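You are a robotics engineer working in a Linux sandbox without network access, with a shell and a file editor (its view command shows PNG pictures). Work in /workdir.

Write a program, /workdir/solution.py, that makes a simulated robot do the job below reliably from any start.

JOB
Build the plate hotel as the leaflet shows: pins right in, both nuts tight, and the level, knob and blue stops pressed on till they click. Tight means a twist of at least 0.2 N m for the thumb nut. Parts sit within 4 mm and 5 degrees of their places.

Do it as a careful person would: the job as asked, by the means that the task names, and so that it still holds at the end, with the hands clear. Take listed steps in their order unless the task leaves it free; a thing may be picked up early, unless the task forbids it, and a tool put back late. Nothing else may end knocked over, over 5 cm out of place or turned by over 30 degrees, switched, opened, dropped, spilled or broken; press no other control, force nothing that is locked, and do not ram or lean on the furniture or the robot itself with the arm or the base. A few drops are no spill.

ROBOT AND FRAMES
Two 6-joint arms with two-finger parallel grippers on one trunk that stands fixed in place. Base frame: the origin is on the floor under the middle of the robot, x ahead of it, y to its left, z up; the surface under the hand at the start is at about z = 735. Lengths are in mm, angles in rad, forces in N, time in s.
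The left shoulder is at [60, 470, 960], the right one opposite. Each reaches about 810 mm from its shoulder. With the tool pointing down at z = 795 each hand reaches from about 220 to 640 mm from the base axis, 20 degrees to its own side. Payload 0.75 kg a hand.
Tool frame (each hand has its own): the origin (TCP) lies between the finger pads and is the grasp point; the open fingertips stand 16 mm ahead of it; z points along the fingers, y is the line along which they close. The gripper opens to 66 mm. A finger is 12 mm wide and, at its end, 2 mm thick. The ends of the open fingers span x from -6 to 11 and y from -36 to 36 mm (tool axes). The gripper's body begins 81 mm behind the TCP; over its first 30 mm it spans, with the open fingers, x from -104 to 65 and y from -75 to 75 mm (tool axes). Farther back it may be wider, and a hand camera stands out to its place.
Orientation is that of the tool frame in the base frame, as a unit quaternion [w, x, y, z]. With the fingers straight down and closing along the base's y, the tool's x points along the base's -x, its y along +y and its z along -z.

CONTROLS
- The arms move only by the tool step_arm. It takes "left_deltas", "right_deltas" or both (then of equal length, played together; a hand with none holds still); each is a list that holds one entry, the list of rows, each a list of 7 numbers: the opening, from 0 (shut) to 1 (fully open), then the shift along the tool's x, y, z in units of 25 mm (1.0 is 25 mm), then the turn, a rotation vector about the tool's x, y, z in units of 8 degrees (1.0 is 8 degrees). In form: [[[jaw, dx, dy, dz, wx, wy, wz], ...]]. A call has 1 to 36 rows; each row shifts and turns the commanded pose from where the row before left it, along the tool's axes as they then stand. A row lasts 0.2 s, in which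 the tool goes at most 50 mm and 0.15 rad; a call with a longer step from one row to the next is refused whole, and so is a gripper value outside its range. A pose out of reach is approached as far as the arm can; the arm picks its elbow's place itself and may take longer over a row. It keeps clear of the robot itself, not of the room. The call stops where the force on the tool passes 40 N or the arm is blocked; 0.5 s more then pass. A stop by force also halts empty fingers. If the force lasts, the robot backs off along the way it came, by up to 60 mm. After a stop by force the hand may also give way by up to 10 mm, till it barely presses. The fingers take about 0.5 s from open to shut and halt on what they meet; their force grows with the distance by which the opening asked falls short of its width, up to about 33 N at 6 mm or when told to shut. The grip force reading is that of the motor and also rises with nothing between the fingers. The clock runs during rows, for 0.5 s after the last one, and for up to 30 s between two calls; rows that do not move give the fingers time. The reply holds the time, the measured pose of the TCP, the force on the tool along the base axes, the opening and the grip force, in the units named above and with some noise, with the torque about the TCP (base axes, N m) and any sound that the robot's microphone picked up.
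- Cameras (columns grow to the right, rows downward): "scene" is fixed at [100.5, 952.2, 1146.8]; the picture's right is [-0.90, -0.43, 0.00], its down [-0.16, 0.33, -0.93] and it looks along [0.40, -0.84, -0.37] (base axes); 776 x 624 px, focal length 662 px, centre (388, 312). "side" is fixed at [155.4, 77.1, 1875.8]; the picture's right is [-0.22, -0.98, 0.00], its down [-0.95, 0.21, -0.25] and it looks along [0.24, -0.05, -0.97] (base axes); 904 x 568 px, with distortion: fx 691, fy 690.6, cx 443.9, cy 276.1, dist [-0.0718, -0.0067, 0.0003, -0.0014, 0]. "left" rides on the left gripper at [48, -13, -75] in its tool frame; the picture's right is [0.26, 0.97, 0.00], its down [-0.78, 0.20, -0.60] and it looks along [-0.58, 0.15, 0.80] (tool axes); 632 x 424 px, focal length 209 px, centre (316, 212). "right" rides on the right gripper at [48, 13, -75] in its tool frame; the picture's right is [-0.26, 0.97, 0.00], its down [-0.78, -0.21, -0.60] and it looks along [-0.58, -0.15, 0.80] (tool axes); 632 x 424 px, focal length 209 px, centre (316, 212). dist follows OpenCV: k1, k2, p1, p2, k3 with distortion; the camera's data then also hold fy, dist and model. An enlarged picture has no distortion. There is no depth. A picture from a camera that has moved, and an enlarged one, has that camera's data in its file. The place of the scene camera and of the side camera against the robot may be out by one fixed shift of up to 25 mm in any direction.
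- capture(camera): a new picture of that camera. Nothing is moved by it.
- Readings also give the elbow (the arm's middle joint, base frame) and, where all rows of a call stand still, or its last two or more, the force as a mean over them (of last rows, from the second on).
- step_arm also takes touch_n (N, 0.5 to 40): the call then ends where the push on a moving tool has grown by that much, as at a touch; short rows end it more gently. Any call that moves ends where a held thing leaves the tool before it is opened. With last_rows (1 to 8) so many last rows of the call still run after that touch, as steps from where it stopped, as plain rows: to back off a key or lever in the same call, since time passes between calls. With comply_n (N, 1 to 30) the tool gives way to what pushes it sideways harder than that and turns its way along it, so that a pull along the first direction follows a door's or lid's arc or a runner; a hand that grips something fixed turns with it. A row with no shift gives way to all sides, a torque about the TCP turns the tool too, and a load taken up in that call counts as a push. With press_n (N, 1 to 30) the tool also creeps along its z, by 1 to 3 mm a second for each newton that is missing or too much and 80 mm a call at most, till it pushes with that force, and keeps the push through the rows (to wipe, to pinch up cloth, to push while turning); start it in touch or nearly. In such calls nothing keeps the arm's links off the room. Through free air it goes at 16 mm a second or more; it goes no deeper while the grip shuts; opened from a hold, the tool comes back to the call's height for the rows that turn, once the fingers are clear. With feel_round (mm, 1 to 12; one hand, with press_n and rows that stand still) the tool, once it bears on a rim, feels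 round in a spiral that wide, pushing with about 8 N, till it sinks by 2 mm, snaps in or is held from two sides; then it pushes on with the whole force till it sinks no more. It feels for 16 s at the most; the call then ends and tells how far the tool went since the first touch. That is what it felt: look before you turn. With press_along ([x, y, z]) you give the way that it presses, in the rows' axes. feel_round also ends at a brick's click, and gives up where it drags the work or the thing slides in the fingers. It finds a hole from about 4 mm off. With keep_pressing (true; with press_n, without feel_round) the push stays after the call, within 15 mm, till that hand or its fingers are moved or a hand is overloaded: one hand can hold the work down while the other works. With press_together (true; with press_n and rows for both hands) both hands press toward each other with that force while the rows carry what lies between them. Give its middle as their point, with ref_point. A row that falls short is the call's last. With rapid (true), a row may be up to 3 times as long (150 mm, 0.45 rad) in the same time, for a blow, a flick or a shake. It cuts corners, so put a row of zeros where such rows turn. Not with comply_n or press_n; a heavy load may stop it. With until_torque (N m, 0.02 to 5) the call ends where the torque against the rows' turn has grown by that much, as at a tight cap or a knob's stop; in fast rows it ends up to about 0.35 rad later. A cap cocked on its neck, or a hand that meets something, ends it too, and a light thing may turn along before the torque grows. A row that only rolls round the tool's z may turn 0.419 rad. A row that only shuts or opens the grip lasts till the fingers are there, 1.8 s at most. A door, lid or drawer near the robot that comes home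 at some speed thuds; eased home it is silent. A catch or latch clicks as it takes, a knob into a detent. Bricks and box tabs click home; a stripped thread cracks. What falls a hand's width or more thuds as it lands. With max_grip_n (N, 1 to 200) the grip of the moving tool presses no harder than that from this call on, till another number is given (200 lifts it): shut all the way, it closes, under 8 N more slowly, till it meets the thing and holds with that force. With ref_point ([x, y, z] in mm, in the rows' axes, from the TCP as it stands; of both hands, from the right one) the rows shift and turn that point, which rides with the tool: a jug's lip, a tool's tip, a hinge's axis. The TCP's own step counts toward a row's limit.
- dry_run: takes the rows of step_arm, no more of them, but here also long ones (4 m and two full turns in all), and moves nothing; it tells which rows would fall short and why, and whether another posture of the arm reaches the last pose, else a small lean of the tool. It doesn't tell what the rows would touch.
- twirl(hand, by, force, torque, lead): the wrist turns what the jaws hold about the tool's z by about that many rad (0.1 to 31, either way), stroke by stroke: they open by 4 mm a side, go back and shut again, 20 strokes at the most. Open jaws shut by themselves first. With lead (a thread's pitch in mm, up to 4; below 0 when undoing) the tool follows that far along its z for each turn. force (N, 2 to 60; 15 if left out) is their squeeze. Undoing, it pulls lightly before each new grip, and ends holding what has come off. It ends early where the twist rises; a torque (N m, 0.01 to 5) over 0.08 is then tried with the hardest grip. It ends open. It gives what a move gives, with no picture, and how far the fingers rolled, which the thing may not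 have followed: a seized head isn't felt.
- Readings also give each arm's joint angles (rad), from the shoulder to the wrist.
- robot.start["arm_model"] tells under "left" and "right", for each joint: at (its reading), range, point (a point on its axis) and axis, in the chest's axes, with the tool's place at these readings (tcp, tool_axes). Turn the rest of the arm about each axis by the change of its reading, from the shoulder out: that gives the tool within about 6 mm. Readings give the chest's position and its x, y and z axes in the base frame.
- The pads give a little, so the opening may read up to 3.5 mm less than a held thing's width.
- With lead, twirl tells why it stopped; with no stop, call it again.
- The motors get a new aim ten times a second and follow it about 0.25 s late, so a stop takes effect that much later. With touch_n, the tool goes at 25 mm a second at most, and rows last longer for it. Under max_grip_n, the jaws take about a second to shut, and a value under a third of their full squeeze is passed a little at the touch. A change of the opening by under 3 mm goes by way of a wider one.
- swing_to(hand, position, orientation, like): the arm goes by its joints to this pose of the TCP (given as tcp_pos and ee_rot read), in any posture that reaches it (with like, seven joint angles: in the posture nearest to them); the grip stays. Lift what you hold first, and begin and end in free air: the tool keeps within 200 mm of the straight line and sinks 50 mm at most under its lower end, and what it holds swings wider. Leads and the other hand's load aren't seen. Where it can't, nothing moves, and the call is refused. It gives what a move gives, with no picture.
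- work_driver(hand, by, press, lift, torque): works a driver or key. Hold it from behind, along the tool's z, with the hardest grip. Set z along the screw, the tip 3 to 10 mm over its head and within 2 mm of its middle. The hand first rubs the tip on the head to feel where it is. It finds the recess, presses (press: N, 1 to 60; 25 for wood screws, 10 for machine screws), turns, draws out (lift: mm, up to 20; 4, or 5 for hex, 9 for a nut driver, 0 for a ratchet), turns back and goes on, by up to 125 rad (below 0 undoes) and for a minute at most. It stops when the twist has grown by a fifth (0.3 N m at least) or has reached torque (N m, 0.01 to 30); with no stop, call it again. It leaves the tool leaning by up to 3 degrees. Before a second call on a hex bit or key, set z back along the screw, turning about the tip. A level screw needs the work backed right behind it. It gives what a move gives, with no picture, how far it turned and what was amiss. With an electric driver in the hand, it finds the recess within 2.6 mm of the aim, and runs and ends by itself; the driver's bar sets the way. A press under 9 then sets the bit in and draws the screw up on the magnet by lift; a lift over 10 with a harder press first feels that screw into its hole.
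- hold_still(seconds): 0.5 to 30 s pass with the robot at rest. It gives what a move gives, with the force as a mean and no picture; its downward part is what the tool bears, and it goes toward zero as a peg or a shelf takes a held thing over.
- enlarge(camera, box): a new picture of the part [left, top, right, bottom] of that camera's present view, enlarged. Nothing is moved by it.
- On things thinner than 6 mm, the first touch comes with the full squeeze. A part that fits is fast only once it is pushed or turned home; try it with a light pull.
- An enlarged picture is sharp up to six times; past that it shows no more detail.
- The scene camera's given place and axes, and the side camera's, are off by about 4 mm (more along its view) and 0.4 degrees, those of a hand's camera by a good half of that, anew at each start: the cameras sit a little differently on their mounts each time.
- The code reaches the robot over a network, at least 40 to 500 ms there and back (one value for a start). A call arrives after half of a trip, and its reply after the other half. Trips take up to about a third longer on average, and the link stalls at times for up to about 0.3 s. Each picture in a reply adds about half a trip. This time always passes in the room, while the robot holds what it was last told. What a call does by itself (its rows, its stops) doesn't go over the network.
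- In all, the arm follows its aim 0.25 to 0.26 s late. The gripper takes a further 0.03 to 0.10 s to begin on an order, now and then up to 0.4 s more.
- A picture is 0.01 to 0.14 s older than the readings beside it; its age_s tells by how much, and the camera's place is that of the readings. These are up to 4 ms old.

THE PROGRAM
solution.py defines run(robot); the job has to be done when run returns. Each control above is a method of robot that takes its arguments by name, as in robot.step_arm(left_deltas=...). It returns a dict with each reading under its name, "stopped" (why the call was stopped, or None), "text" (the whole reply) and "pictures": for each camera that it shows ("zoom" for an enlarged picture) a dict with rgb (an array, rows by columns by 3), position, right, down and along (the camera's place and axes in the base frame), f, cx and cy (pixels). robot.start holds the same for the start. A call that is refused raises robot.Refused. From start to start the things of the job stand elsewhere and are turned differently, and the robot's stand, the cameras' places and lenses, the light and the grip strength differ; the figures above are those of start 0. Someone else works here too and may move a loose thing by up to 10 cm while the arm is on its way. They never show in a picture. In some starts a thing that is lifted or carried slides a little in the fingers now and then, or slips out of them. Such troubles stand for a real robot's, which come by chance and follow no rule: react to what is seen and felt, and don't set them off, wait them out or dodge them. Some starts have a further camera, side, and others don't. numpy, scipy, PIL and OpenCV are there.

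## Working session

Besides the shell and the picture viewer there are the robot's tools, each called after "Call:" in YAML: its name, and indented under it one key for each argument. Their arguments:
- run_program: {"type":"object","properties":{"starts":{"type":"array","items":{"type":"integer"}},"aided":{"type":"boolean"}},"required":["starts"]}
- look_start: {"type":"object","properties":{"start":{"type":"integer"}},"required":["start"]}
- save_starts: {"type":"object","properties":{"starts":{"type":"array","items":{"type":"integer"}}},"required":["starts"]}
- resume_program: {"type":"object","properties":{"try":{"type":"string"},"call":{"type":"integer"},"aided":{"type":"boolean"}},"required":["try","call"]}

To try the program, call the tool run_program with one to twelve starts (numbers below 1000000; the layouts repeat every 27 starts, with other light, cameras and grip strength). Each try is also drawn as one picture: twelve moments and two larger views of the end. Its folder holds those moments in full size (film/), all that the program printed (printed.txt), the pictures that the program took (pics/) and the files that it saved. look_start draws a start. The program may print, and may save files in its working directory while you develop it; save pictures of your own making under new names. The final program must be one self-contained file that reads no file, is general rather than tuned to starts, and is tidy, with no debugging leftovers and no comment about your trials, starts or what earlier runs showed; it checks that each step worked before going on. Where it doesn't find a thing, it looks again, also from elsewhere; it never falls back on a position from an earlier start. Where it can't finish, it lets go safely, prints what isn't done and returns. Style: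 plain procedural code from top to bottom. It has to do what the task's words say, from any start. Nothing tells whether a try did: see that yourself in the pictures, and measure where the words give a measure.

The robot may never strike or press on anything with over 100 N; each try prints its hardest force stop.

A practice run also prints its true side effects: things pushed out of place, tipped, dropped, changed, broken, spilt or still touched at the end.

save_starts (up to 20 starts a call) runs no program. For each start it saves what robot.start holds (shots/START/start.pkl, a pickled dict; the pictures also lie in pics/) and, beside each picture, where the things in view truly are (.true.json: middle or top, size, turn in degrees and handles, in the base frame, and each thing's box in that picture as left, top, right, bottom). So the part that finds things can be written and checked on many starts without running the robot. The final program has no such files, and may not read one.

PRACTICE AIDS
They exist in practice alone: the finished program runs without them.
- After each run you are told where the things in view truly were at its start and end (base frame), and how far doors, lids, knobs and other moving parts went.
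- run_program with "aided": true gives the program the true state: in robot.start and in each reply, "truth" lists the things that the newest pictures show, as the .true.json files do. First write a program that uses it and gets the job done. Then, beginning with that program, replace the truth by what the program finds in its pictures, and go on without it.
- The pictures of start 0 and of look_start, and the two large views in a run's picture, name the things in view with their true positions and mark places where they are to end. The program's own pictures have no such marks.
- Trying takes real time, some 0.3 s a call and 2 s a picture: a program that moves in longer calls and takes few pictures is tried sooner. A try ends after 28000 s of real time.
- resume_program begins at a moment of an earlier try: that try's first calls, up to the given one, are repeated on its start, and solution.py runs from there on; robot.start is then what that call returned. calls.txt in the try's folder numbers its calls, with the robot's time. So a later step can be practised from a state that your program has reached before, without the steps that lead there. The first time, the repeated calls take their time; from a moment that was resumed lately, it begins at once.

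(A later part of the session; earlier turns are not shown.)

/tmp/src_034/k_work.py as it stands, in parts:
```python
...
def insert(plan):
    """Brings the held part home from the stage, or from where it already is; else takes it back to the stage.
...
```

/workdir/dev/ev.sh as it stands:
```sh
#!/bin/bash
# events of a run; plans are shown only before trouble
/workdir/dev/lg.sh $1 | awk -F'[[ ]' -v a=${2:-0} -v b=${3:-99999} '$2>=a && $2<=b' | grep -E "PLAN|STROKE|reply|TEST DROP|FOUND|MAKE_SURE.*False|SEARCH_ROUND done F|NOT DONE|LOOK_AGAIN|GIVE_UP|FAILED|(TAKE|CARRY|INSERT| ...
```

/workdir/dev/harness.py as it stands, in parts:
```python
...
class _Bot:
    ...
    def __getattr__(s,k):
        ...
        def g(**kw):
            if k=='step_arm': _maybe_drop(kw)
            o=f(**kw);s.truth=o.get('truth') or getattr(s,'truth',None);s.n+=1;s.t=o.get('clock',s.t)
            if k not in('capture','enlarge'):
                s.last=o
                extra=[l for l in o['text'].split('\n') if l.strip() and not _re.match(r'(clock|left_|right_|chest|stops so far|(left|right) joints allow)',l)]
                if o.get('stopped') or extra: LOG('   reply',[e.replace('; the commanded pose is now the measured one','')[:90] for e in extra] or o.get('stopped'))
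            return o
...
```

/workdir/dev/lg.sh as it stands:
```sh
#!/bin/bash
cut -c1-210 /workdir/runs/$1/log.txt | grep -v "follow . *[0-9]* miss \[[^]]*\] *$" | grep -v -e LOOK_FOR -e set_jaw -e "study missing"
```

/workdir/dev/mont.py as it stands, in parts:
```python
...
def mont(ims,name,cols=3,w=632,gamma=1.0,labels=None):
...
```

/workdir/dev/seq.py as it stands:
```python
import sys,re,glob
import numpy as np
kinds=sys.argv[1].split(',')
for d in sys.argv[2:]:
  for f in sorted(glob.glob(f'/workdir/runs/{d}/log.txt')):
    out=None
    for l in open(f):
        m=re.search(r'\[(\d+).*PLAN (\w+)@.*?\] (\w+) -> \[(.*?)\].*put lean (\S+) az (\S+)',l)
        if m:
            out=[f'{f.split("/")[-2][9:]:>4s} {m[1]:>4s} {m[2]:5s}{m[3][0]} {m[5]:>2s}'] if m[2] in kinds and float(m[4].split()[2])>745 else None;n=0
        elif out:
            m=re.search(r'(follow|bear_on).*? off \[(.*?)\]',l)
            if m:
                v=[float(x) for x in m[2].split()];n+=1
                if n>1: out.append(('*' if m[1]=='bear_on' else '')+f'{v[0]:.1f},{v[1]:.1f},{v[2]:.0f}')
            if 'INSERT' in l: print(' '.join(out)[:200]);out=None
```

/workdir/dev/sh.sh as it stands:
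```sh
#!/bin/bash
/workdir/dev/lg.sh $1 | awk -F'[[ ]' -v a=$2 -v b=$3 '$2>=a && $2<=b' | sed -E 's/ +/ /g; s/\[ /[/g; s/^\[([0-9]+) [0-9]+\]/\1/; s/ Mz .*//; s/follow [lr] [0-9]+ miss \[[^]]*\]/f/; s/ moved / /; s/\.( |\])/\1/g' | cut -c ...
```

Call:
run_program:
  starts: [29,31,33,34,35,37,40,41]

```text
start 29: the program ran to its end; ended at 1521 s after 942 calls; force stops 0; side effects: none; picture: runs/034_start29/film.png
truly, at the start (base frame, mm): hotel foot middle [405.0, -80.0, 762.0], turned -90.0 degrees; slotted upright middle [456.0, 214.0, 747.0], turned 8.0 degrees; locking pin middle [224.0, 45.0, 743.0], turned -104.0 degrees; plate nest middle [293.0, 202.0, 755.0], turned -72.0 degrees; plate nest middle [296.0, 378.0, 755.0], turned 104.0 degrees; slotted upright middle [428.0, -373.0, 747.0], turned 180.0 degrees; locking pin middle [248.0, -231.0, 743.0], turned -90.0 degrees; plate nest middle [282.0, -325.0, 755.0], turned -82.0 degrees; plate nest middle [286.0, -483.0, 755.0], turned -61.0 degrees; tie bar middle [222.0, -91.0, 746.0], turned -110.0 degrees; target post middle [489.0, -574.0, 764.0], turned -27.0 degrees; camera target middle [517.0, -513.0, 771.0], turned 12.0 degrees; thumb nut middle [600.0, -59.0, 744.0], turned -81.0 degrees; plate stop middle [600.0, 217.0, 744.0], turned -34.0 degrees; plate stop middle [532.0, 196.0, 744.0], turned -17.0 degrees; thumb nut middle [545.0, -297.0, 744.0], turned 114.0 degrees
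truly, at the end (base frame, mm): hotel foot middle [405.0, -80.0, 762.0], turned -90.0 degrees; slotted upright middle [474.0, -20.0, 853.0], turned -90.0 degrees; locking pin middle [465.0, -21.0, 768.0], turned -89.0 degrees; plate nest middle [385.0, -20.0, 886.0], turned -90.0 degrees; plate nest middle [387.0, -21.0, 816.0], turned -90.0 degrees; slotted upright middle [474.0, -140.0, 853.0], turned -90.0 degrees; locking pin middle [465.0, -139.0, 768.0], turned -91.0 degrees; plate nest middle [386.0, -140.0, 886.0], turned -90.0 degrees; plate nest middle [387.0, -139.0, 816.0], turned -90.0 degrees; tie bar middle [477.0, -80.0, 945.0], turned -89.0 degrees; target post middle [489.0, -574.0, 764.0], turned -27.0 degrees; camera target middle [517.0, -513.0, 771.0], turned 12.0 degrees; thumb nut middle [477.0, -20.0, 953.0], turned 157.0 degrees; plate stop middle [310.0, -20.0, 903.0], turned -139.0 degrees; plate stop middle [312.0, -21.0, 833.0], turned -60.0 degrees; thumb nut middle [477.0, -140.0, 953.0], turned 92.0 degrees
    ~~~^^^^^^^^
  File "solution.py", line 2494, in <lambda>
    _wrap('find_in_view',lambda arm,p,t,near=WHOLE_TABLE:t.fallen and SHOT('find_'+t.kind,arm,p,near=near),
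                                                                      ~~~~^^^^^^^^^^^^^^^^^^^^^^^^^^^^^^^^
  File "solution.py", line 2424, in SHOT
    _pk.dump(dict(room={k:v for k,v in vars(room).items() if k!='robot'},arm=arm.name,truth=getattr(room.robot,'truth',None),pictures=[(cv2.imencode('.png',p.rgb)[1],p.f,p.centre) for p in pictures],**more),open(f'dumps/{room.robot.n:04d}_{tag}.pkl','wb'))
    ~~~~~~~~^^^^^^^^^^^^^^^^^^^^^^^^^^^^^^^^^^^^^^^^^^^^^^^^^^^^^^^^^^^^^^^^^^^^^^^^^^^^^^^^^^^^^^^^^^^^^^^^^^^^^^^^^^^^^^^^^^^^^^^^^^^^^^^^^^^^^^^^^^^^^^^^^^^^^^^^^^^^^^^^^^^^^^^^^^^^^^^^^^^^^^^^^^^^^^^^^^^^^^^^^^^^^^^^^^^^^^^^^^^^^^^^^^^^^^^^^^^^^^^^^^^^
AttributeError: Can't get local object '_Bot.__getattr__.<locals>.g'

calls 942 t 1520 built 15

start 31: the program ran to its end; ended at 128 s after 50 calls; force stops 0; side effects: none; picture: runs/034_start31/film.png
truly, at the start (base frame, mm): hotel foot middle [455.0, -30.0, 762.0], turned -90.0 degrees; slotted upright middle [481.0, 298.0, 747.0], turned -10.0 degrees; locking pin middle [305.0, 153.0, 743.0], turned -110.0 degrees; plate nest middle [324.0, 245.0, 755.0], turned -97.0 degrees; plate nest middle [325.0, 445.0, 755.0], turned -62.0 degrees; slotted upright middle [485.0, -339.0, 747.0], turned 180.0 degrees; locking pin middle [292.0, -170.0, 743.0], turned -80.0 degrees; plate nest middle [338.0, -276.0, 755.0], turned -99.0 degrees; plate nest middle [343.0, -453.0, 755.0], turned 77.0 degrees; tie bar middle [270.0, -44.0, 746.0], turned -71.0 degrees; target post middle [649.0, -155.0, 764.0], turned 139.0 degrees; camera target middle [669.0, -485.0, 771.0], turned -30.0 degrees; thumb nut middle [605.0, 167.0, 744.0], turned -45.0 degrees; plate stop middle [550.0, 256.0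, 744.0], turned -95.0 degrees; plate stop middle [560.0, 206.0, 744.0], turned 173.0 degrees; thumb nut middle [680.0, -249.0, 744.0], turned 10.0 degrees
truly, at the end (base frame, mm): hotel foot middle [455.0, -30.0, 762.0], turned -90.0 degrees; slotted upright middle [478.0, 300.0, 747.0], turned -10.0 degrees; locking pin middle [305.0, 153.0, 743.0], turned -110.0 degrees; plate nest middle [324.0, 245.0, 755.0], turned -97.0 degrees; plate nest middle [325.0, 445.0, 755.0], turned -62.0 degrees; slotted upright middle [485.0, -339.0, 747.0], turned 180.0 degrees; locking pin middle [292.0, -170.0, 743.0], turned -80.0 degrees; plate nest middle [338.0, -276.0, 755.0], turned -99.0 degrees; plate nest middle [343.0, -453.0, 755.0], turned 77.0 degrees; tie bar middle [270.0, -44.0, 746.0], turned -71.0 degrees; target post middle [649.0, -155.0, 764.0], turned 139.0 degrees; camera target middle [669.0, -485.0, 771.0], turned -30.0 degrees; thumb nut middle [605.0, 167.0, 744.0], turned -45.0 degrees; plate stop middle [550.0, 256.0, 744.0], turned -95.0 degrees; plate stop middle [560.0, 206.0, 744.0], turned 173.0 degrees; thumb nut middle [680.0, -249.0, 744.0], turned 10.0 degrees
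    ~~~^^^^^^^^
  File "solution.py", line 2494, in <lambda>
    _wrap('find_in_view',lambda arm,p,t,near=WHOLE_TABLE:t.fallen and SHOT('find_'+t.kind,arm,p,near=near),
                                                                      ~~~~^^^^^^^^^^^^^^^^^^^^^^^^^^^^^^^^
  File "solution.py", line 2424, in SHOT
    _pk.dump(dict(room={k:v for k,v in vars(room).items() if k!='robot'},arm=arm.name,truth=getattr(room.robot,'truth',None),pictures=[(cv2.imencode('.png',p.rgb)[1],p.f,p.centre) for p in pictures],**more),open(f'dumps/{room.robot.n:04d}_{tag}.pkl','wb'))
    ~~~~~~~~^^^^^^^^^^^^^^^^^^^^^^^^^^^^^^^^^^^^^^^^^^^^^^^^^^^^^^^^^^^^^^^^^^^^^^^^^^^^^^^^^^^^^^^^^^^^^^^^^^^^^^^^^^^^^^^^^^^^^^^^^^^^^^^^^^^^^^^^^^^^^^^^^^^^^^^^^^^^^^^^^^^^^^^^^^^^^^^^^^^^^^^^^^^^^^^^^^^^^^^^^^^^^^^^^^^^^^^^^^^^^^^^^^^^^^^^^^^^^^^^^^^^
AttributeError: Can't get local object '_Bot.__getattr__.<locals>.g'

calls 50 t 126 built 0

start 33: the program ran to its end; ended at 280 s after 167 calls; force stops 0; side effects: none; picture: runs/034_start33/film.png
truly, at the start (base frame, mm): hotel foot middle [405.0, 20.0, 762.0], turned -90.0 degrees; slotted upright middle [445.0, 347.0, 747.0], turned -6.0 degrees; locking pin middle [252.0, 143.0, 743.0], turned -85.0 degrees; plate nest middle [306.0, 257.0, 755.0], turned -95.0 degrees; plate nest middle [276.0, 403.0, 755.0], turned 93.0 degrees; slotted upright middle [463.0, -281.0, 747.0], turned -177.0 degrees; locking pin middle [253.0, -146.0, 743.0], turned -90.0 degrees; plate nest middle [306.0, -223.0, 755.0], turned -88.0 degrees; plate nest middle [255.0, -404.0, 755.0], turned -4.0 degrees; tie bar middle [220.0, 12.0, 746.0], turned 106.0 degrees; target post middle [561.0, -517.0, 764.0], turned 87.0 degrees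; camera target middle [594.0, -431.0, 771.0], turned -37.0 degrees; thumb nut middle [545.0, 196.0, 744.0], turned -82.0 degrees; plate stop middle [526.0, 252.0, 744.0], turned -103.0 degrees; plate stop middle [529.0, 327.0, 744.0], turned -173.0 degrees; thumb nut middle [612.0, -80.0, 744.0], turned -40.0 degrees
truly, at the end (base frame, mm): hotel foot middle [405.0, 20.0, 762.0], turned -90.0 degrees; slotted upright middle [475.0, 80.0, 853.0], turned -90.0 degrees; locking pin middle [464.0, 80.0, 768.0], turned -90.0 degrees; plate nest middle [306.0, 257.0, 755.0], turned -95.0 degrees; plate nest middle [276.0, 403.0, 755.0], turned 93.0 degrees; slotted upright middle [475.0, -40.0, 853.0], turned -90.0 degrees; locking pin middle [253.0, -146.0, 743.0], turned -90.0 degrees; plate nest middle [308.0, -233.0, 755.0], turned -88.0 degrees; plate nest middle [255.0, -404.0, 755.0], turned -4.0 degrees; tie bar middle [220.0, 12.0, 746.0], turned 106.0 degrees; target post middle [561.0, -517.0, 764.0], turned 87.0 degrees; camera target middle [594.0, -431.0, 771.0], turned -37.0 degrees; thumb nut middle [545.0, 196.0, 744.0], turned -82.0 degrees; plate stop middle [526.0, 252.0, 744.0], turned -103.0 degrees; plate stop middle [529.0, 327.0, 744.0], turned -173.0 degrees; thumb nut middle [612.0, -80.0, 744.0], turned -40.0 degrees
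    ~~~^^^^^^^^
  File "solution.py", line 2494, in <lambda>
    _wrap('find_in_view',lambda arm,p,t,near=WHOLE_TABLE:t.fallen and SHOT('find_'+t.kind,arm,p,near=near),
                                                                      ~~~~^^^^^^^^^^^^^^^^^^^^^^^^^^^^^^^^
  File "solution.py", line 2424, in SHOT
    _pk.dump(dict(room={k:v for k,v in vars(room).items() if k!='robot'},arm=arm.name,truth=getattr(room.robot,'truth',None),pictures=[(cv2.imencode('.png',p.rgb)[1],p.f,p.centre) for p in pictures],**more),open(f'dumps/{room.robot.n:04d}_{tag}.pkl','wb'))
    ~~~~~~~~^^^^^^^^^^^^^^^^^^^^^^^^^^^^^^^^^^^^^^^^^^^^^^^^^^^^^^^^^^^^^^^^^^^^^^^^^^^^^^^^^^^^^^^^^^^^^^^^^^^^^^^^^^^^^^^^^^^^^^^^^^^^^^^^^^^^^^^^^^^^^^^^^^^^^^^^^^^^^^^^^^^^^^^^^^^^^^^^^^^^^^^^^^^^^^^^^^^^^^^^^^^^^^^^^^^^^^^^^^^^^^^^^^^^^^^^^^^^^^^^^^^^
AttributeError: Can't get local object '_Bot.__getattr__.<locals>.g'

calls 167 t 280 built 3

start 34: the program ran to its end; ended at 261 s after 120 calls; force stops 0; side effects: none; picture: runs/034_start34/film.png
truly, at the start (base frame, mm): hotel foot middle [455.0, -30.0, 762.0], turned -90.0 degrees; slotted upright middle [485.0, 279.0, 747.0], turned 0.0 degrees; locking pin middle [304.0, 123.0, 743.0], turned -96.0 degrees; plate nest middle [331.0, 224.0, 755.0], turned -92.0 degrees; plate nest middle [346.0, 397.0, 755.0], turned 125.0 degrees; slotted upright middle [483.0, -332.0, 747.0], turned -178.0 degrees; locking pin middle [269.0, -152.0, 743.0], turned -80.0 degrees; plate nest middle [337.0, -279.0, 755.0], turned -83.0 degrees; plate nest middle [334.0, -422.0, 755.0], turned -88.0 degrees; tie bar middle [264.0, -23.0, 746.0], turned -87.0 degrees; target post middle [323.0, -544.0, 764.0], turned 31.0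 degrees; camera target middle [479.0, -499.0, 771.0], turned 32.0 degrees; thumb nut middle [572.0, 182.0, 744.0], turned 62.0 degrees; plate stop middle [614.0, 134.0, 744.0], turned -172.0 degrees; plate stop middle [569.0, 228.0, 744.0], turned 112.0 degrees; thumb nut middle [607.0, -150.0, 744.0], turned -173.0 degrees
truly, at the end (base frame, mm): hotel foot middle [455.0, -30.0, 762.0], turned -90.0 degrees; slotted upright middle [594.0, 225.0, 747.0], turned -78.0 degrees; locking pin middle [304.0, 123.0, 743.0], turned -96.0 degrees; plate nest middle [331.0, 224.0, 755.0], turned -92.0 degrees; plate nest middle [346.0, 397.0, 755.0], turned 125.0 degrees; slotted upright middle [525.0, -90.0, 853.0], turned -90.0 degrees; locking pin middle [269.0, -152.0, 743.0], turned -80.0 degrees; plate nest middle [337.0, -279.0, 755.0], turned -83.0 degrees; plate nest middle [334.0, -422.0, 755.0], turned -88.0 degrees; tie bar middle [264.0, -23.0, 746.0], turned -87.0 degrees; target post middle [323.0, -544.0, 764.0], turned 31.0 degrees; camera target middle [479.0, -499.0, 771.0], turned 32.0 degrees; thumb nut middle [580.0, 93.0, 744.0], turned -80.0 degrees; plate stop middle [614.0, 134.0, 744.0], turned -172.0 degrees; plate stop middle [522.0, 397.0, 744.0], turned 34.0 degrees; thumb nut middle [607.0, -150.0, 744.0], turned -173.0 degrees
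    ~~~^^^^^^^^
  File "solution.py", line 2494, in <lambda>
    _wrap('find_in_view',lambda arm,p,t,near=WHOLE_TABLE:t.fallen and SHOT('find_'+t.kind,arm,p,near=near),
                                                                      ~~~~^^^^^^^^^^^^^^^^^^^^^^^^^^^^^^^^
  File "solution.py", line 2424, in SHOT
    _pk.dump(dict(room={k:v for k,v in vars(room).items() if k!='robot'},arm=arm.name,truth=getattr(room.robot,'truth',None),pictures=[(cv2.imencode('.png',p.rgb)[1],p.f,p.centre) for p in pictures],**more),open(f'dumps/{room.robot.n:04d}_{tag}.pkl','wb'))
    ~~~~~~~~^^^^^^^^^^^^^^^^^^^^^^^^^^^^^^^^^^^^^^^^^^^^^^^^^^^^^^^^^^^^^^^^^^^^^^^^^^^^^^^^^^^^^^^^^^^^^^^^^^^^^^^^^^^^^^^^^^^^^^^^^^^^^^^^^^^^^^^^^^^^^^^^^^^^^^^^^^^^^^^^^^^^^^^^^^^^^^^^^^^^^^^^^^^^^^^^^^^^^^^^^^^^^^^^^^^^^^^^^^^^^^^^^^^^^^^^^^^^^^^^^^^^
AttributeError: Can't get local object '_Bot.__getattr__.<locals>.g'

calls 120 t 260 built 1

start 35: the program ran to its end; ended at 108 s after 49 calls; force stops 0; side effects: none; picture: runs/034_start35/film.png
truly, at the start (base frame, mm): hotel foot middle [455.0, -30.0, 762.0], turned -90.0 degrees; slotted upright middle [481.0, 294.0, 747.0], turned 2.0 degrees; locking pin middle [281.0, 90.0, 743.0], turned -79.0 degrees; plate nest middle [321.0, 250.0, 755.0], turned -81.0 degrees; plate nest middle [335.0, 446.0, 755.0], turned -97.0 degrees; slotted upright middle [498.0, -322.0, 747.0], turned -177.0 degrees; locking pin middle [295.0, -193.0, 743.0], turned -77.0 degrees; plate nest middle [328.0, -290.0, 755.0], turned -89.0 degrees; plate nest middle [340.0, -487.0, 755.0], turned -49.0 degrees; tie bar middle [276.0, -45.0, 746.0], turned -95.0 degrees; target post middle [754.0, -477.0, 764.0], turned -97.0 degrees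; camera target middle [538.0, -517.0, 771.0], turned 22.0 degrees; thumb nut middle [613.0, 84.0, 744.0], turned -151.0 degrees; plate stop middle [566.0, 196.0, 744.0], turned 162.0 degrees; plate stop middle [539.0, 263.0, 744.0], turned 176.0 degrees; thumb nut middle [632.0, -156.0, 744.0], turned -121.0 degrees
truly, at the end (base frame, mm): hotel foot middle [455.0, -30.0, 762.0], turned -90.0 degrees; slotted upright middle [483.0, 294.0, 747.0], turned 1.0 degrees; locking pin middle [281.0, 90.0, 743.0], turned -79.0 degrees; plate nest middle [321.0, 250.0, 755.0], turned -81.0 degrees; plate nest middle [335.0, 446.0, 755.0], turned -97.0 degrees; slotted upright middle [498.0, -322.0, 747.0], turned -177.0 degrees; locking pin middle [295.0, -193.0, 743.0], turned -77.0 degrees; plate nest middle [328.0, -290.0, 755.0], turned -89.0 degrees; plate nest middle [340.0, -487.0, 755.0], turned -49.0 degrees; tie bar middle [276.0, -45.0, 746.0], turned -95.0 degrees; target post middle [754.0, -477.0, 764.0], turned -97.0 degrees; camera target middle [538.0, -517.0, 771.0], turned 22.0 degrees; thumb nut middle [613.0, 84.0, 744.0], turned -151.0 degrees; plate stop middle [566.0, 196.0, 744.0], turned 162.0 degrees; plate stop middle [539.0, 263.0, 744.0], turned 176.0 degrees; thumb nut middle [632.0, -156.0, 744.0], turned -121.0 degrees
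    ~~~^^^^^^^^
  File "solution.py", line 2494, in <lambda>
    _wrap('find_in_view',lambda arm,p,t,near=WHOLE_TABLE:t.fallen and SHOT('find_'+t.kind,arm,p,near=near),
                                                                      ~~~~^^^^^^^^^^^^^^^^^^^^^^^^^^^^^^^^
  File "solution.py", line 2424, in SHOT
    _pk.dump(dict(room={k:v for k,v in vars(room).items() if k!='robot'},arm=arm.name,truth=getattr(room.robot,'truth',None),pictures=[(cv2.imencode('.png',p.rgb)[1],p.f,p.centre) for p in pictures],**more),open(f'dumps/{room.robot.n:04d}_{tag}.pkl','wb'))
    ~~~~~~~~^^^^^^^^^^^^^^^^^^^^^^^^^^^^^^^^^^^^^^^^^^^^^^^^^^^^^^^^^^^^^^^^^^^^^^^^^^^^^^^^^^^^^^^^^^^^^^^^^^^^^^^^^^^^^^^^^^^^^^^^^^^^^^^^^^^^^^^^^^^^^^^^^^^^^^^^^^^^^^^^^^^^^^^^^^^^^^^^^^^^^^^^^^^^^^^^^^^^^^^^^^^^^^^^^^^^^^^^^^^^^^^^^^^^^^^^^^^^^^^^^^^^
AttributeError: Can't get local object '_Bot.__getattr__.<locals>.g'

calls 49 t 108 built 0

start 37: the program ran to its end; ended at 428 s after 245 calls; force stops 0; side effects: none; picture: runs/034_start37/film.png
truly, at the start (base frame, mm): hotel foot middle [455.0, -30.0, 762.0], turned -90.0 degrees; slotted upright middle [474.0, 270.0, 747.0], turned 4.0 degrees; locking pin middle [259.0, 128.0, 743.0], turned -87.0 degrees; plate nest middle [320.0, 214.0, 755.0], turned -90.0 degrees; plate nest middle [304.0, 407.0, 755.0], turned 178.0 degrees; slotted upright middle [494.0, -319.0, 747.0], turned -177.0 degrees; locking pin middle [284.0, -197.0, 743.0], turned -117.0 degrees; plate nest middle [328.0, -296.0, 755.0], turned -95.0 degrees; plate nest middle [333.0, -487.0, 755.0], turned 22.0 degrees; tie bar middle [273.0, -16.0, 746.0], turned -104.0 degrees; target post middle [761.0, -331.0, 764.0], turned -50.0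 degrees; camera target middle [576.0, -485.0, 771.0], turned 23.0 degrees; thumb nut middle [621.0, 56.0, 744.0], turned 81.0 degrees; plate stop middle [538.0, 257.0, 744.0], turned -8.0 degrees; plate stop middle [543.0, 318.0, 744.0], turned -113.0 degrees; thumb nut middle [599.0, -91.0, 744.0], turned 32.0 degrees
truly, at the end (base frame, mm): hotel foot middle [456.0, -30.0, 762.0], turned -90.0 degrees; slotted upright middle [526.0, 30.0, 853.0], turned -90.0 degrees; locking pin middle [515.0, 29.0, 768.0], turned -90.0 degrees; plate nest middle [320.0, 214.0, 755.0], turned -90.0 degrees; plate nest middle [304.0, 407.0, 755.0], turned 178.0 degrees; slotted upright middle [526.0, -90.0, 853.0], turned -90.0 degrees; locking pin middle [515.0, -90.0, 768.0], turned -91.0 degrees; plate nest middle [328.0, -296.0, 755.0], turned -95.0 degrees; plate nest middle [333.0, -487.0, 755.0], turned 22.0 degrees; tie bar middle [270.0, -19.0, 746.0], turned -101.0 degrees; target post middle [761.0, -331.0, 764.0], turned -50.0 degrees; camera target middle [576.0, -485.0, 771.0], turned 23.0 degrees; thumb nut middle [612.0, 72.0, 744.0], turned 74.0 degrees; plate stop middle [538.0, 257.0, 744.0], turned -8.0 degrees; plate stop middle [543.0, 318.0, 744.0], turned -113.0 degrees; thumb nut middle [599.0, -91.0, 744.0], turned 32.0 degrees
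    ~~~^^^^^^^^
  File "solution.py", line 2494, in <lambda>
    _wrap('find_in_view',lambda arm,p,t,near=WHOLE_TABLE:t.fallen and SHOT('find_'+t.kind,arm,p,near=near),
                                                                      ~~~~^^^^^^^^^^^^^^^^^^^^^^^^^^^^^^^^
  File "solution.py", line 2424, in SHOT
    _pk.dump(dict(room={k:v for k,v in vars(room).items() if k!='robot'},arm=arm.name,truth=getattr(room.robot,'truth',None),pictures=[(cv2.imencode('.png',p.rgb)[1],p.f,p.centre) for p in pictures],**more),open(f'dumps/{room.robot.n:04d}_{tag}.pkl','wb'))
    ~~~~~~~~^^^^^^^^^^^^^^^^^^^^^^^^^^^^^^^^^^^^^^^^^^^^^^^^^^^^^^^^^^^^^^^^^^^^^^^^^^^^^^^^^^^^^^^^^^^^^^^^^^^^^^^^^^^^^^^^^^^^^^^^^^^^^^^^^^^^^^^^^^^^^^^^^^^^^^^^^^^^^^^^^^^^^^^^^^^^^^^^^^^^^^^^^^^^^^^^^^^^^^^^^^^^^^^^^^^^^^^^^^^^^^^^^^^^^^^^^^^^^^^^^^^^
AttributeError: Can't get local object '_Bot.__getattr__.<locals>.g'

calls 245 t 428 built 4

start 40: the program ran to its end; ended at 202 s after 105 calls; force stops 0; side effects: none; picture: runs/034_start40/film.png
truly, at the start (base frame, mm): hotel foot middle [455.0, -30.0, 762.0], turned -90.0 degrees; slotted upright middle [501.0, 277.0, 747.0], turned 10.0 degrees; locking pin middle [296.0, 100.0, 743.0], turned -89.0 degrees; plate nest middle [312.0, 215.0, 755.0], turned 79.0 degrees; plate nest middle [339.0, 386.0, 755.0], turned -47.0 degrees; slotted upright middle [483.0, -388.0, 747.0], turned 180.0 degrees; locking pin middle [296.0, -177.0, 743.0], turned -82.0 degrees; plate nest middle [332.0, -298.0, 755.0], turned -114.0 degrees; plate nest middle [323.0, -457.0, 755.0], turned -100.0 degrees; tie bar middle [296.0, -55.0, 746.0], turned -75.0 degrees; target post middle [573.0, -535.0, 764.0], turned 76.0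 degrees; camera target middle [502.0, -530.0, 771.0], turned -11.0 degrees; thumb nut middle [604.0, 128.0, 744.0], turned -158.0 degrees; plate stop middle [633.0, 217.0, 744.0], turned 95.0 degrees; plate stop middle [675.0, 237.0, 744.0], turned 164.0 degrees; thumb nut middle [610.0, -100.0, 744.0], turned -125.0 degrees
truly, at the end (base frame, mm): hotel foot middle [455.0, -30.0, 762.0], turned -90.0 degrees; slotted upright middle [525.0, 30.0, 853.0], turned -90.0 degrees; locking pin middle [296.0, 100.0, 743.0], turned -89.0 degrees; plate nest middle [312.0, 215.0, 755.0], turned 79.0 degrees; plate nest middle [339.0, 386.0, 755.0], turned -47.0 degrees; slotted upright middle [487.0, -395.0, 747.0], turned 176.0 degrees; locking pin middle [296.0, -177.0, 743.0], turned -82.0 degrees; plate nest middle [332.0, -298.0, 755.0], turned -114.0 degrees; plate nest middle [323.0, -457.0, 755.0], turned -100.0 degrees; tie bar middle [296.0, -55.0, 746.0], turned -75.0 degrees; target post middle [573.0, -535.0, 764.0], turned 76.0 degrees; camera target middle [502.0, -530.0, 771.0], turned -11.0 degrees; thumb nut middle [604.0, 128.0, 744.0], turned -158.0 degrees; plate stop middle [633.0, 217.0, 744.0], turned 95.0 degrees; plate stop middle [675.0, 237.0, 744.0], turned 164.0 degrees; thumb nut middle [601.0, -129.0, 744.0], turned -123.0 degrees
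    ~~~^^^^^^^^
  File "solution.py", line 2494, in <lambda>
    _wrap('find_in_view',lambda arm,p,t,near=WHOLE_TABLE:t.fallen and SHOT('find_'+t.kind,arm,p,near=near),
                                                                      ~~~~^^^^^^^^^^^^^^^^^^^^^^^^^^^^^^^^
  File "solution.py", line 2424, in SHOT
    _pk.dump(dict(room={k:v for k,v in vars(room).items() if k!='robot'},arm=arm.name,truth=getattr(room.robot,'truth',None),pictures=[(cv2.imencode('.png',p.rgb)[1],p.f,p.centre) for p in pictures],**more),open(f'dumps/{room.robot.n:04d}_{tag}.pkl','wb'))
    ~~~~~~~~^^^^^^^^^^^^^^^^^^^^^^^^^^^^^^^^^^^^^^^^^^^^^^^^^^^^^^^^^^^^^^^^^^^^^^^^^^^^^^^^^^^^^^^^^^^^^^^^^^^^^^^^^^^^^^^^^^^^^^^^^^^^^^^^^^^^^^^^^^^^^^^^^^^^^^^^^^^^^^^^^^^^^^^^^^^^^^^^^^^^^^^^^^^^^^^^^^^^^^^^^^^^^^^^^^^^^^^^^^^^^^^^^^^^^^^^^^^^^^^^^^^^
AttributeError: Can't get local object '_Bot.__getattr__.<locals>.g'

calls 105 t 201 built 1

start 41: the program ran to its end; ended at 446 s after 239 calls; force stops 0; side effects: none; picture: runs/034_start41/film.png
truly, at the start (base frame, mm): hotel foot middle [455.0, -80.0, 762.0], turned -90.0 degrees; slotted upright middle [473.0, 219.0, 747.0], turned 0.0 degrees; locking pin middle [261.0, 58.0, 743.0], turned -122.0 degrees; plate nest middle [325.0, 150.0, 755.0], turned -91.0 degrees; plate nest middle [446.0, 433.0, 755.0], turned -96.0 degrees; slotted upright middle [538.0, -388.0, 747.0], turned -178.0 degrees; locking pin middle [298.0, -213.0, 743.0], turned -88.0 degrees; plate nest middle [349.0, -336.0, 755.0], turned -83.0 degrees; plate nest middle [368.0, -545.0, 755.0], turned -139.0 degrees; tie bar middle [276.0, -99.0, 746.0], turned 112.0 degrees; target post middle [510.0, -563.0, 764.0], turned 118.0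 degrees; camera target middle [692.0, -515.0, 771.0], turned 37.0 degrees; thumb nut middle [530.0, 166.0, 744.0], turned 107.0 degrees; plate stop middle [617.0, 128.0, 744.0], turned 28.0 degrees; plate stop middle [579.0, 183.0, 744.0], turned -168.0 degrees; thumb nut middle [602.0, -123.0, 744.0], turned -129.0 degrees
truly, at the end (base frame, mm): hotel foot middle [455.0, -80.0, 762.0], turned -90.0 degrees; slotted upright middle [525.0, -20.0, 853.0], turned -90.0 degrees; locking pin middle [515.0, -21.0, 768.0], turned -89.0 degrees; plate nest middle [325.0, 150.0, 755.0], turned -91.0 degrees; plate nest middle [446.0, 433.0, 755.0], turned -96.0 degrees; slotted upright middle [526.0, -140.0, 853.0], turned -90.0 degrees; locking pin middle [515.0, -140.0, 768.0], turned -89.0 degrees; plate nest middle [349.0, -336.0, 755.0], turned -83.0 degrees; plate nest middle [368.0, -545.0, 755.0], turned -139.0 degrees; tie bar middle [334.0, -56.0, 746.0], turned 95.0 degrees; target post middle [510.0, -563.0, 764.0], turned 118.0 degrees; camera target middle [692.0, -515.0, 771.0], turned 37.0 degrees; thumb nut middle [530.0, 166.0, 744.0], turned 107.0 degrees; plate stop middle [617.0, 128.0, 744.0], turned 28.0 degrees; plate stop middle [579.0, 183.0, 744.0], turned -168.0 degrees; thumb nut middle [607.0, -147.0, 744.0], turned -127.0 degrees
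    ~~~^^^^^^^^
  File "solution.py", line 2494, in <lambda>
    _wrap('find_in_view',lambda arm,p,t,near=WHOLE_TABLE:t.fallen and SHOT('find_'+t.kind,arm,p,near=near),
                                                                      ~~~~^^^^^^^^^^^^^^^^^^^^^^^^^^^^^^^^
  File "solution.py", line 2424, in SHOT
    _pk.dump(dict(room={k:v for k,v in vars(room).items() if k!='robot'},arm=arm.name,truth=getattr(room.robot,'truth',None),pictures=[(cv2.imencode('.png',p.rgb)[1],p.f,p.centre) for p in pictures],**more),open(f'dumps/{room.robot.n:04d}_{tag}.pkl','wb'))
    ~~~~~~~~^^^^^^^^^^^^^^^^^^^^^^^^^^^^^^^^^^^^^^^^^^^^^^^^^^^^^^^^^^^^^^^^^^^^^^^^^^^^^^^^^^^^^^^^^^^^^^^^^^^^^^^^^^^^^^^^^^^^^^^^^^^^^^^^^^^^^^^^^^^^^^^^^^^^^^^^^^^^^^^^^^^^^^^^^^^^^^^^^^^^^^^^^^^^^^^^^^^^^^^^^^^^^^^^^^^^^^^^^^^^^^^^^^^^^^^^^^^^^^^^^^^^
AttributeError: Can't get local object '_Bot.__getattr__.<locals>.g'

calls 239 t 445 built 4
```

```bash
cd /workdir; for s in 29 31 33 34 35 37 40 41; do echo "== $s"; bash dev/ev.sh 034_start$s; done; python dev/seq.py knob,stop,nut '034_*'; sed -i "s/truth=getattr(room.robot,'truth',None)/truth=vars(room.robot).get('truth')/; s/s.truth=o.get('truth') or getattr(s,'truth',None)/s.truth=o.get('truth') or vars(s).get('truth')/" dev/harness.py; grep -c "vars(s).get" dev/harness.py
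```

```text
== 29
  ok 32:ASID 55:upri 88:upri 119:pin@ 142:pin@ 174:pin@ 198:pin@ 228:bar@ 251:bar@ 281:nut@ 312:righ 397:nut@
421 PLAN nut@[342 131] left -> [480 -22 951] t 1.5
     422 reply ["right hand out of reach, approached as far as the arm can: row 31 (row 31: the arm can't t"]
     422 travel FAILED
  ok 454:righ 552:knob 625:nest 658:nest
679 PLAN nest@[451 -394] right -> [386 -140 798] t 0.7
     703 PUSH_HOME False
  ok 721:stop 752:stop 785:nest 808:nest 840:nest 862:nest 893:stop
926 PLAN stop@[653 -288] right -> [310 -140 894] t 1.1
     936 TEST DROP stop row 28 in ['carry']
     937 reply ['heard: thud']
     937 travel FAILED
     937 CARRY False
     942 CHECKPOINT 942 end
  ok
== 31
32 PLAN upright@[479 299] left -> [528 29 749] t 0.5
     41 TEST DROP upright row 5 in ['take']
     42 glide FAILED
     45 CARRY False
     50 CHECKPOINT 50 end
  ok
== 33
  ok 32:upri 63:upri 95:pin@ 117:pin@ 151:None
151 PLAN ASIDE nest@[304 -229] right -> [442 -277 735] t 0.0
     158 TEST DROP nest row 5 in ['take']
     159 glide FAILED
     162 CARRY False
     167 CHECKPOINT 167 end
  ok
== 34
32 PLAN upright@[485 282] left -> [531 32 749] t 0.5
     69 FOUND upright [495 311 747] up [-0 -0 1] yaw 173
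     69 LOOK_AGAIN None
     69 GIVE_UP None
     72 LOOK_AGAIN None
  ok 72:upri
104 PLAN upright@[495 311] left -> [531 32 749] t 1.3
     114 TEST DROP upright row 31 in ['carry']
     115 travel FAILED
     115 CARRY False
     120 CHECKPOINT 120 end
  ok
== 35
32 PLAN upright@[481 295] left -> [531 30 749] t 0.5
     40 TEST DROP upright row 5 in ['take']
     41 glide FAILED
     44 CARRY False
     49 CHECKPOINT 49 end
  ok
== 37
  ok 32:ASID
54 PLAN ASIDE nut@[597 -93] right -> [598 -137 735] t 2.4
     60 glide FAILED
     64 TAKE False
  ok 64:upri 94:upri 126:pin@ 148:pin@ 180:pin@ 200:pin@
229 PLAN bar@[271 -19] right -> [436 -398 735] t 0.0
     236 TEST DROP bar row 5 in ['take']
     237 glide FAILED
     240 CARRY False
     245 CHECKPOINT 245 end
  ok
== 40
  ok 32:ASID 55:upri
89 PLAN upright@[487 -382] right -> [530 -82 749] t 0.5
     99 TEST DROP upright row 5 in ['carry']
     100 reply ['heard: thud']
     100 travel FAILED
     100 CARRY False
     105 CHECKPOINT 105 end
  ok
== 41
  ok 32:ASID 55:upri 88:upri 118:pin@ 138:pin@ 170:pin@ 192:pin@
223 PLAN bar@[276 -102] right -> [530 -85 934] t 2.0
     233 TEST DROP bar row 5 in ['carry']
     234 reply ['heard: thud']
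     234 travel FAILED
     234 CARRY False
     239 CHECKPOINT 239 end
  ok
  29  281 nut  r 15 -1.0,-0.8,17 -0.5,0.2,12 -0.3,0.1,9 *-0.3,-0.7,-0 *-0.5,-1.3,-0
  29  421 nut  l 37 0.9,-0.8,16 1.5,-1.6,12 -0.7,1.5,10 -0.4,0.4,10 *0.3,0.7,-0 *0.3,-0.0,-0
  29  552 knob l 45 -0.4,-1.0,24 -0.0,-0.8,16 -0.8,1.6,16 -0.3,-0.1,17 *-1.0,-0.4,11 1.0,0.2,22 0.5,-0.5,22 2.2,-1.7,15 0.3,1.8,14 0.1,1.3,12 *0.5,0.6,7 *-0.1,0.2,1
  29  721 stop r  1 -0.4,2.3,21 -0.6,0.4,16 0.4,-0.6,14 *-0.2,-0.4,5 *-0.2,-0.2,-0
  29  752 stop l  1 -1.6,0.9,19 0.5,0.1,17 1.4,-1.4,14 -0.5,-0.7,12 -0.6,-0.6,12 *1.9,1.1,6 *0.8,0.4,0
  29  893 stop l  8 -0.0,1.3,24 0.3,-0.5,16 -0.3,-0.2,14 *-0.1,0.6,5 *0.1,0.3,1
1
```

```bash
cd /workdir && bash dev/sh.sh 034_start34 32 104; echo; bash dev/sh.sh 034_start37 54 64; bash dev/sh.sh 034_start29 418 426; grep -h "out of reach" runs/03*/log.txt | cut -c1-170 | head -20
```

```text
32 SURVEY None
32 PLAN upright@[485 282] left -> [531 32 749] | pick lean 23 az -90 cam low c 0.2+0.0 | put lean 68 az -0 cam top c 0.2+0.0 | total 0.5 0.1
36 see upright True [0.5 -1.2 0.9] 0.1 n 330 0.88/293/2 0.88/292/1 0.88/292/1
40 GRASP True
43 see upright False [-0 -0 0] 0.0 n 298 0.23/67/15 0.27/72/5 0.30/84/7
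44 TAKE True
45 f off [0.7 -2.8 70.4] rot [-0.3 -0.2 -0.1] w 49.8 F [-3 4 -3]
45 CARRY True
47 see upright False [0 0 0] 0.0 n 325 0.26/73/23 0.42/99/11 0.37/99/3
47 see foot True [-2.9 0.3 -0.8] 0.3 n 182 0.83/194/8 0.82/192/3 0.82/193/2
49 see upright False [-0 0 0] 0.0 n 320 0.21/73/23 0.43/100/11 0.36/98/4
49 see foot True [-0.1 0 0.1] 0.1 n 184 0.82/195/1 0.81/195/0 0.81/194/0
51 CARRY True
53 see upright False [0 -0 0] 0.0 n 320 0.23/67/23 0.30/84/4 0.30/83/1
56 bear_on True w 49.8 
57 relax None w 49.8 
61 see upright False [-0 0 0] 0.0 n 334 0.45/137/3 0.45/137/2 0.45/137/1
64 see upright False [-0 0 0] 0.0 n 346 0.51/166/5 0.51/166/4 0.51/167/3
69 FOUND upright [495 311 747] up [-0 -0 1] yaw 173
69 LOOK_AGAIN None
69 GIVE_UP None
72 see foot True [2.2 0.4 1.2] 0.3 n 307 0.95/360/6 0.96/359/4 0.96/360/3
72 LOOK_AGAIN None
72 PLAN upright@[483 -331] right -> [531 -88 749] | pick lean 22 az 92 cam low c 0.1+0.0 | put lean 68 az -0 cam top c 0.2+0.0 | total 0.5 0
77 see upright True [-0.3 1.4 0.8] 0.0 n 358 0.94/316/2 0.95/317/1 0.94/316/1
80 GRASP True
83 see upright True [0.1 0.5 0.5] 0.2 n 304 0.88/260/2 0.88/261/1 0.89/262/0
83 TAKE True
84 f off [-2.7 -3.4 69 ] rot [-0.4 0.8 0.1] w 49.6 F [-2 -3 -1]
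84 CARRY True
86 see upright True [-0 0 -0.1] 0.1 n 303 0.89/254/0 0.89/252/0 0.89/253/0
86 see foot True [-0.6 0.2 -0.2] 0.2 n 190 0.87/197/1 0.86/195/1 0.85/198/0
87 f off [-1.6 0 51.9] rot [0 0.2 0.2] w 49.6 F [1 -0 -1]
89 see upright True [-0 0 -0] 0.0 n 303 0.89/252/0 0.89/251/0 0.90/252/0
89 see foot True [-0.2 -0.3 0 ] 0.1 n 152 0.88/159/2 0.88/159/2 0.87/160/1
90 f off [1.9 1 46.5] rot [0.2 -0.3 -0.2] w 49.6 F [-1 -1 -1]
91 f off [1.1 -0.1 43.1] rot [-0.1 -0.3 -0.1] w 49.6 F [-0 -0 -1]
92 f off [-0.6 0.3 43.3] rot [0.1 0.3 -0 ] w 49.6 F [1 1 -1]
93 bear_on True w 49.6 off [-0.6 0.6 35 ] rot [0.2 0.3 0.1] w 49.6 F [1 0 0]
95 see upright True [0.1 0 -0.1] 0.2 n 282 0.92/249/1 0.91/248/0 0.91/247/0
95 see foot True [0.1 0.1 0.1] 0.0 n 122 0.87/133/0 0.88/134/0 0.87/133/0
96 bear_on True w 49.6 off [-0.2 0.2 -0.4] rot [0.1 0 0.1] w 49.6 F [-2 -4 -1]
97 press True w 49.6 off [0.1 0.4 -0.5] rot [0.1 0 0 ] w 49.6 F [2 3 10]
98 relax None w 49.6 off [-0.1 0.4 -0.4] rot [0.1 0 0.1] w 49.6 F [0 1 -4]
100 see upright True [-0 0 -0] 0.1 n 258 0.91/223/0 0.92/224/0 0.91/225/0
100 see foot True [-0.3 0 -0.1] 0.0 n 89 0.99/104/1 0.99/104/0 1.00/105/0
100 PUSH_HOME True
100 INSERT True
104 see upright True [0.9 0.1 -0.5] 0.5 n 310 0.93/272/2 0.93/272/1 0.93/272/0
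104 PLAN upright@[495 311] left -> [531 32 749] | pick lean 23 az 83 cam low c 0.1+0.0 | put lean 68 az -0 cam top c 0.2+0.8 | total 1.3 0.1

54 see nut True [-0.4 0.9 0.5] 0.1 n 65 0.85/43/1 0.85/43/0 0.85/43/0
54 PLAN ASIDE nut@[597 -93] right -> [598 -137 735] | pick lean 22 az 0 cam top c 1.6+0.6 | put lean 23 az 72 cam top c 0.2+0.0 | total 2.4
59 see nut True [1.3 0.9 2.1] 0.2 n 50 0.80/33/4 0.80/32/3 0.76/31/3
60 glide FAILED
64 see nut True [0.1 0 0.6] 0.1 n 50 0.82/33/1 0.82/33/1 0.82/32/1
64 GRASP False
64 TAKE False
64 PLAN upright@[493 -323] right -> [528 -92 749] | pick lean 22 az 94 cam low c 0.2+0.0 | put lean 68 az 0 cam top c 0.2+0.0 | total 0.5 0.
421 see nut True [0.8 0.8 0.4] 0.1 n 64 0.83/42/0 0.83/42/0 0.83/42/0
421 PLAN nut@[342 131] left -> [480 -22 951] | pick lean 38 az 50 cam low c 0.3+0.4 | put lean 37 az -45 cam low c 0.0+0.0 | total 1.5 0.1s
422 reply ["right hand out of reach, approached as far as the arm can: row 31 (row 31: the arm can't t"]
422 follow r STOPPED 39 miss [-79.2 61.6 113.3] 
422 travel FAILED
425 see nut True [1.2 -0.4 0.4] 0.1 n 79 0.85/58/1 0.84/58/1 0.84/58/0
[195 282]          reply ['left hand out of reach, approached as far as the arm can: row 3 (row 3: the arm would meet']
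[181 267]        reply ["right hand out of reach, approached as far as the arm can: row 1 (row 1: the arm can't tak"]
[196 332]          reply ['left hand out of reach, approached as far as the arm can: row 3 (row 3: the arm would meet']
[126 264]            reply ['right hand out of reach, approached as far as the arm can: row 5 (row 5: the arm would mee']
[134 274]            reply ['right hand out of reach, approached as far as the arm can: row 4 (row 4: the arm would mee']
[142 285]            reply ['right hand out of reach, approached as far as the arm can: row 4 (row 4: the arm would mee']
[422 727]            reply ["right hand out of reach, approached as far as the arm can: row 31 (row 31: the arm can't t"]
```

```bash
cd /workdir && ls runs/034_start34/pics | grep png | sed -n 1,60p | tr '\n' ' '; cat dev/mont.py
```

```text
000_left.png 000_right.png 000_scene.png 000_side.png 004_zoom.png 005_zoom.png 008_zoom.png 009_zoom.png 012_zoom.png 013_zoom.png 016_zoom.png 017_zoom.png 020_zoom.png 021_zoom.png 025_zoom.png 026_zoom.png 029_zoom.png 030_zoom.png 033_zoom.png 034_zoom.png 037_zoom.png 038_zoom.png 041_zoom.png 042_zoom.png 047_left.png 048_zoom.png 055_left.png 056_zoom.png 061_left.png 062_zoom.png 063_left.png 064_zoom.png 068_left.png 069_zoom.png 077_left.png 078_zoom.png 081_left.png 082_zoom.png 083_zoom.png 084_zoom.png 086_zoom.png 087_zoom.png 090_left.png 091_zoom.png 096_right.png 097_zoom.png 103_right.png 104_zoom.png 106_right.png 107_zoom.png 110_right.png 111_zoom.png 116_right.png 117_zoom.png 122_right.png 123_zoom.png 126_right.png 127_zoom.png 131_left.png 132_zoom.png import numpy as np,cv2
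def mont(ims,name,cols=3,w=632,gamma=1.0,labels=None):
    T=[]
    for k,im in enumerate(ims):
        if gamma!=1: im=(255*(im/255.)**gamma).astype(np.uint8)
        h=int(im.shape[0]*w/im.shape[1]);im=cv2.resize(np.ascontiguousarray(im),(w,h),interpolation=cv2.INTER_AREA)
        if labels: cv2.putText(im,str(labels[k]),(4,16),0,0.5,(255,255,0),1)
        T.append(im)
    h=max(t.shape[0] for t in T);W=np.zeros((h*((len(T)+cols-1)//cols),w*cols,3),np.uint8)
    for k,t in enumerate(T): W[(k//cols)*h:(k//cols)*h+t.shape[0],(k%cols)*w:(k%cols+1)*w]=t
    cv2.imwrite(name,W[...,::-1])
```

```bash
cd /workdir && cat > dev/pm.py <<'E'
import sys,glob,cv2
sys.path.insert(0,'/workdir/dev')
from mont import mont
fs=[glob.glob(f'/workdir/runs/{sys.argv[1]}/pics/{int(n):03d}_*.png')[0] for n in sys.argv[2:]]
mont([cv2.imread(f)[...,::-1] for f in fs],'/workdir/v/a.png',cols=3 if len(fs)>4 else 2,w=500 if len(fs)>4 else 632,gamma=0.8,labels=sys.argv[2:])
E
python dev/pm.py 034_start34 47 48 55 56 61 116
```

```text
(no output)
```

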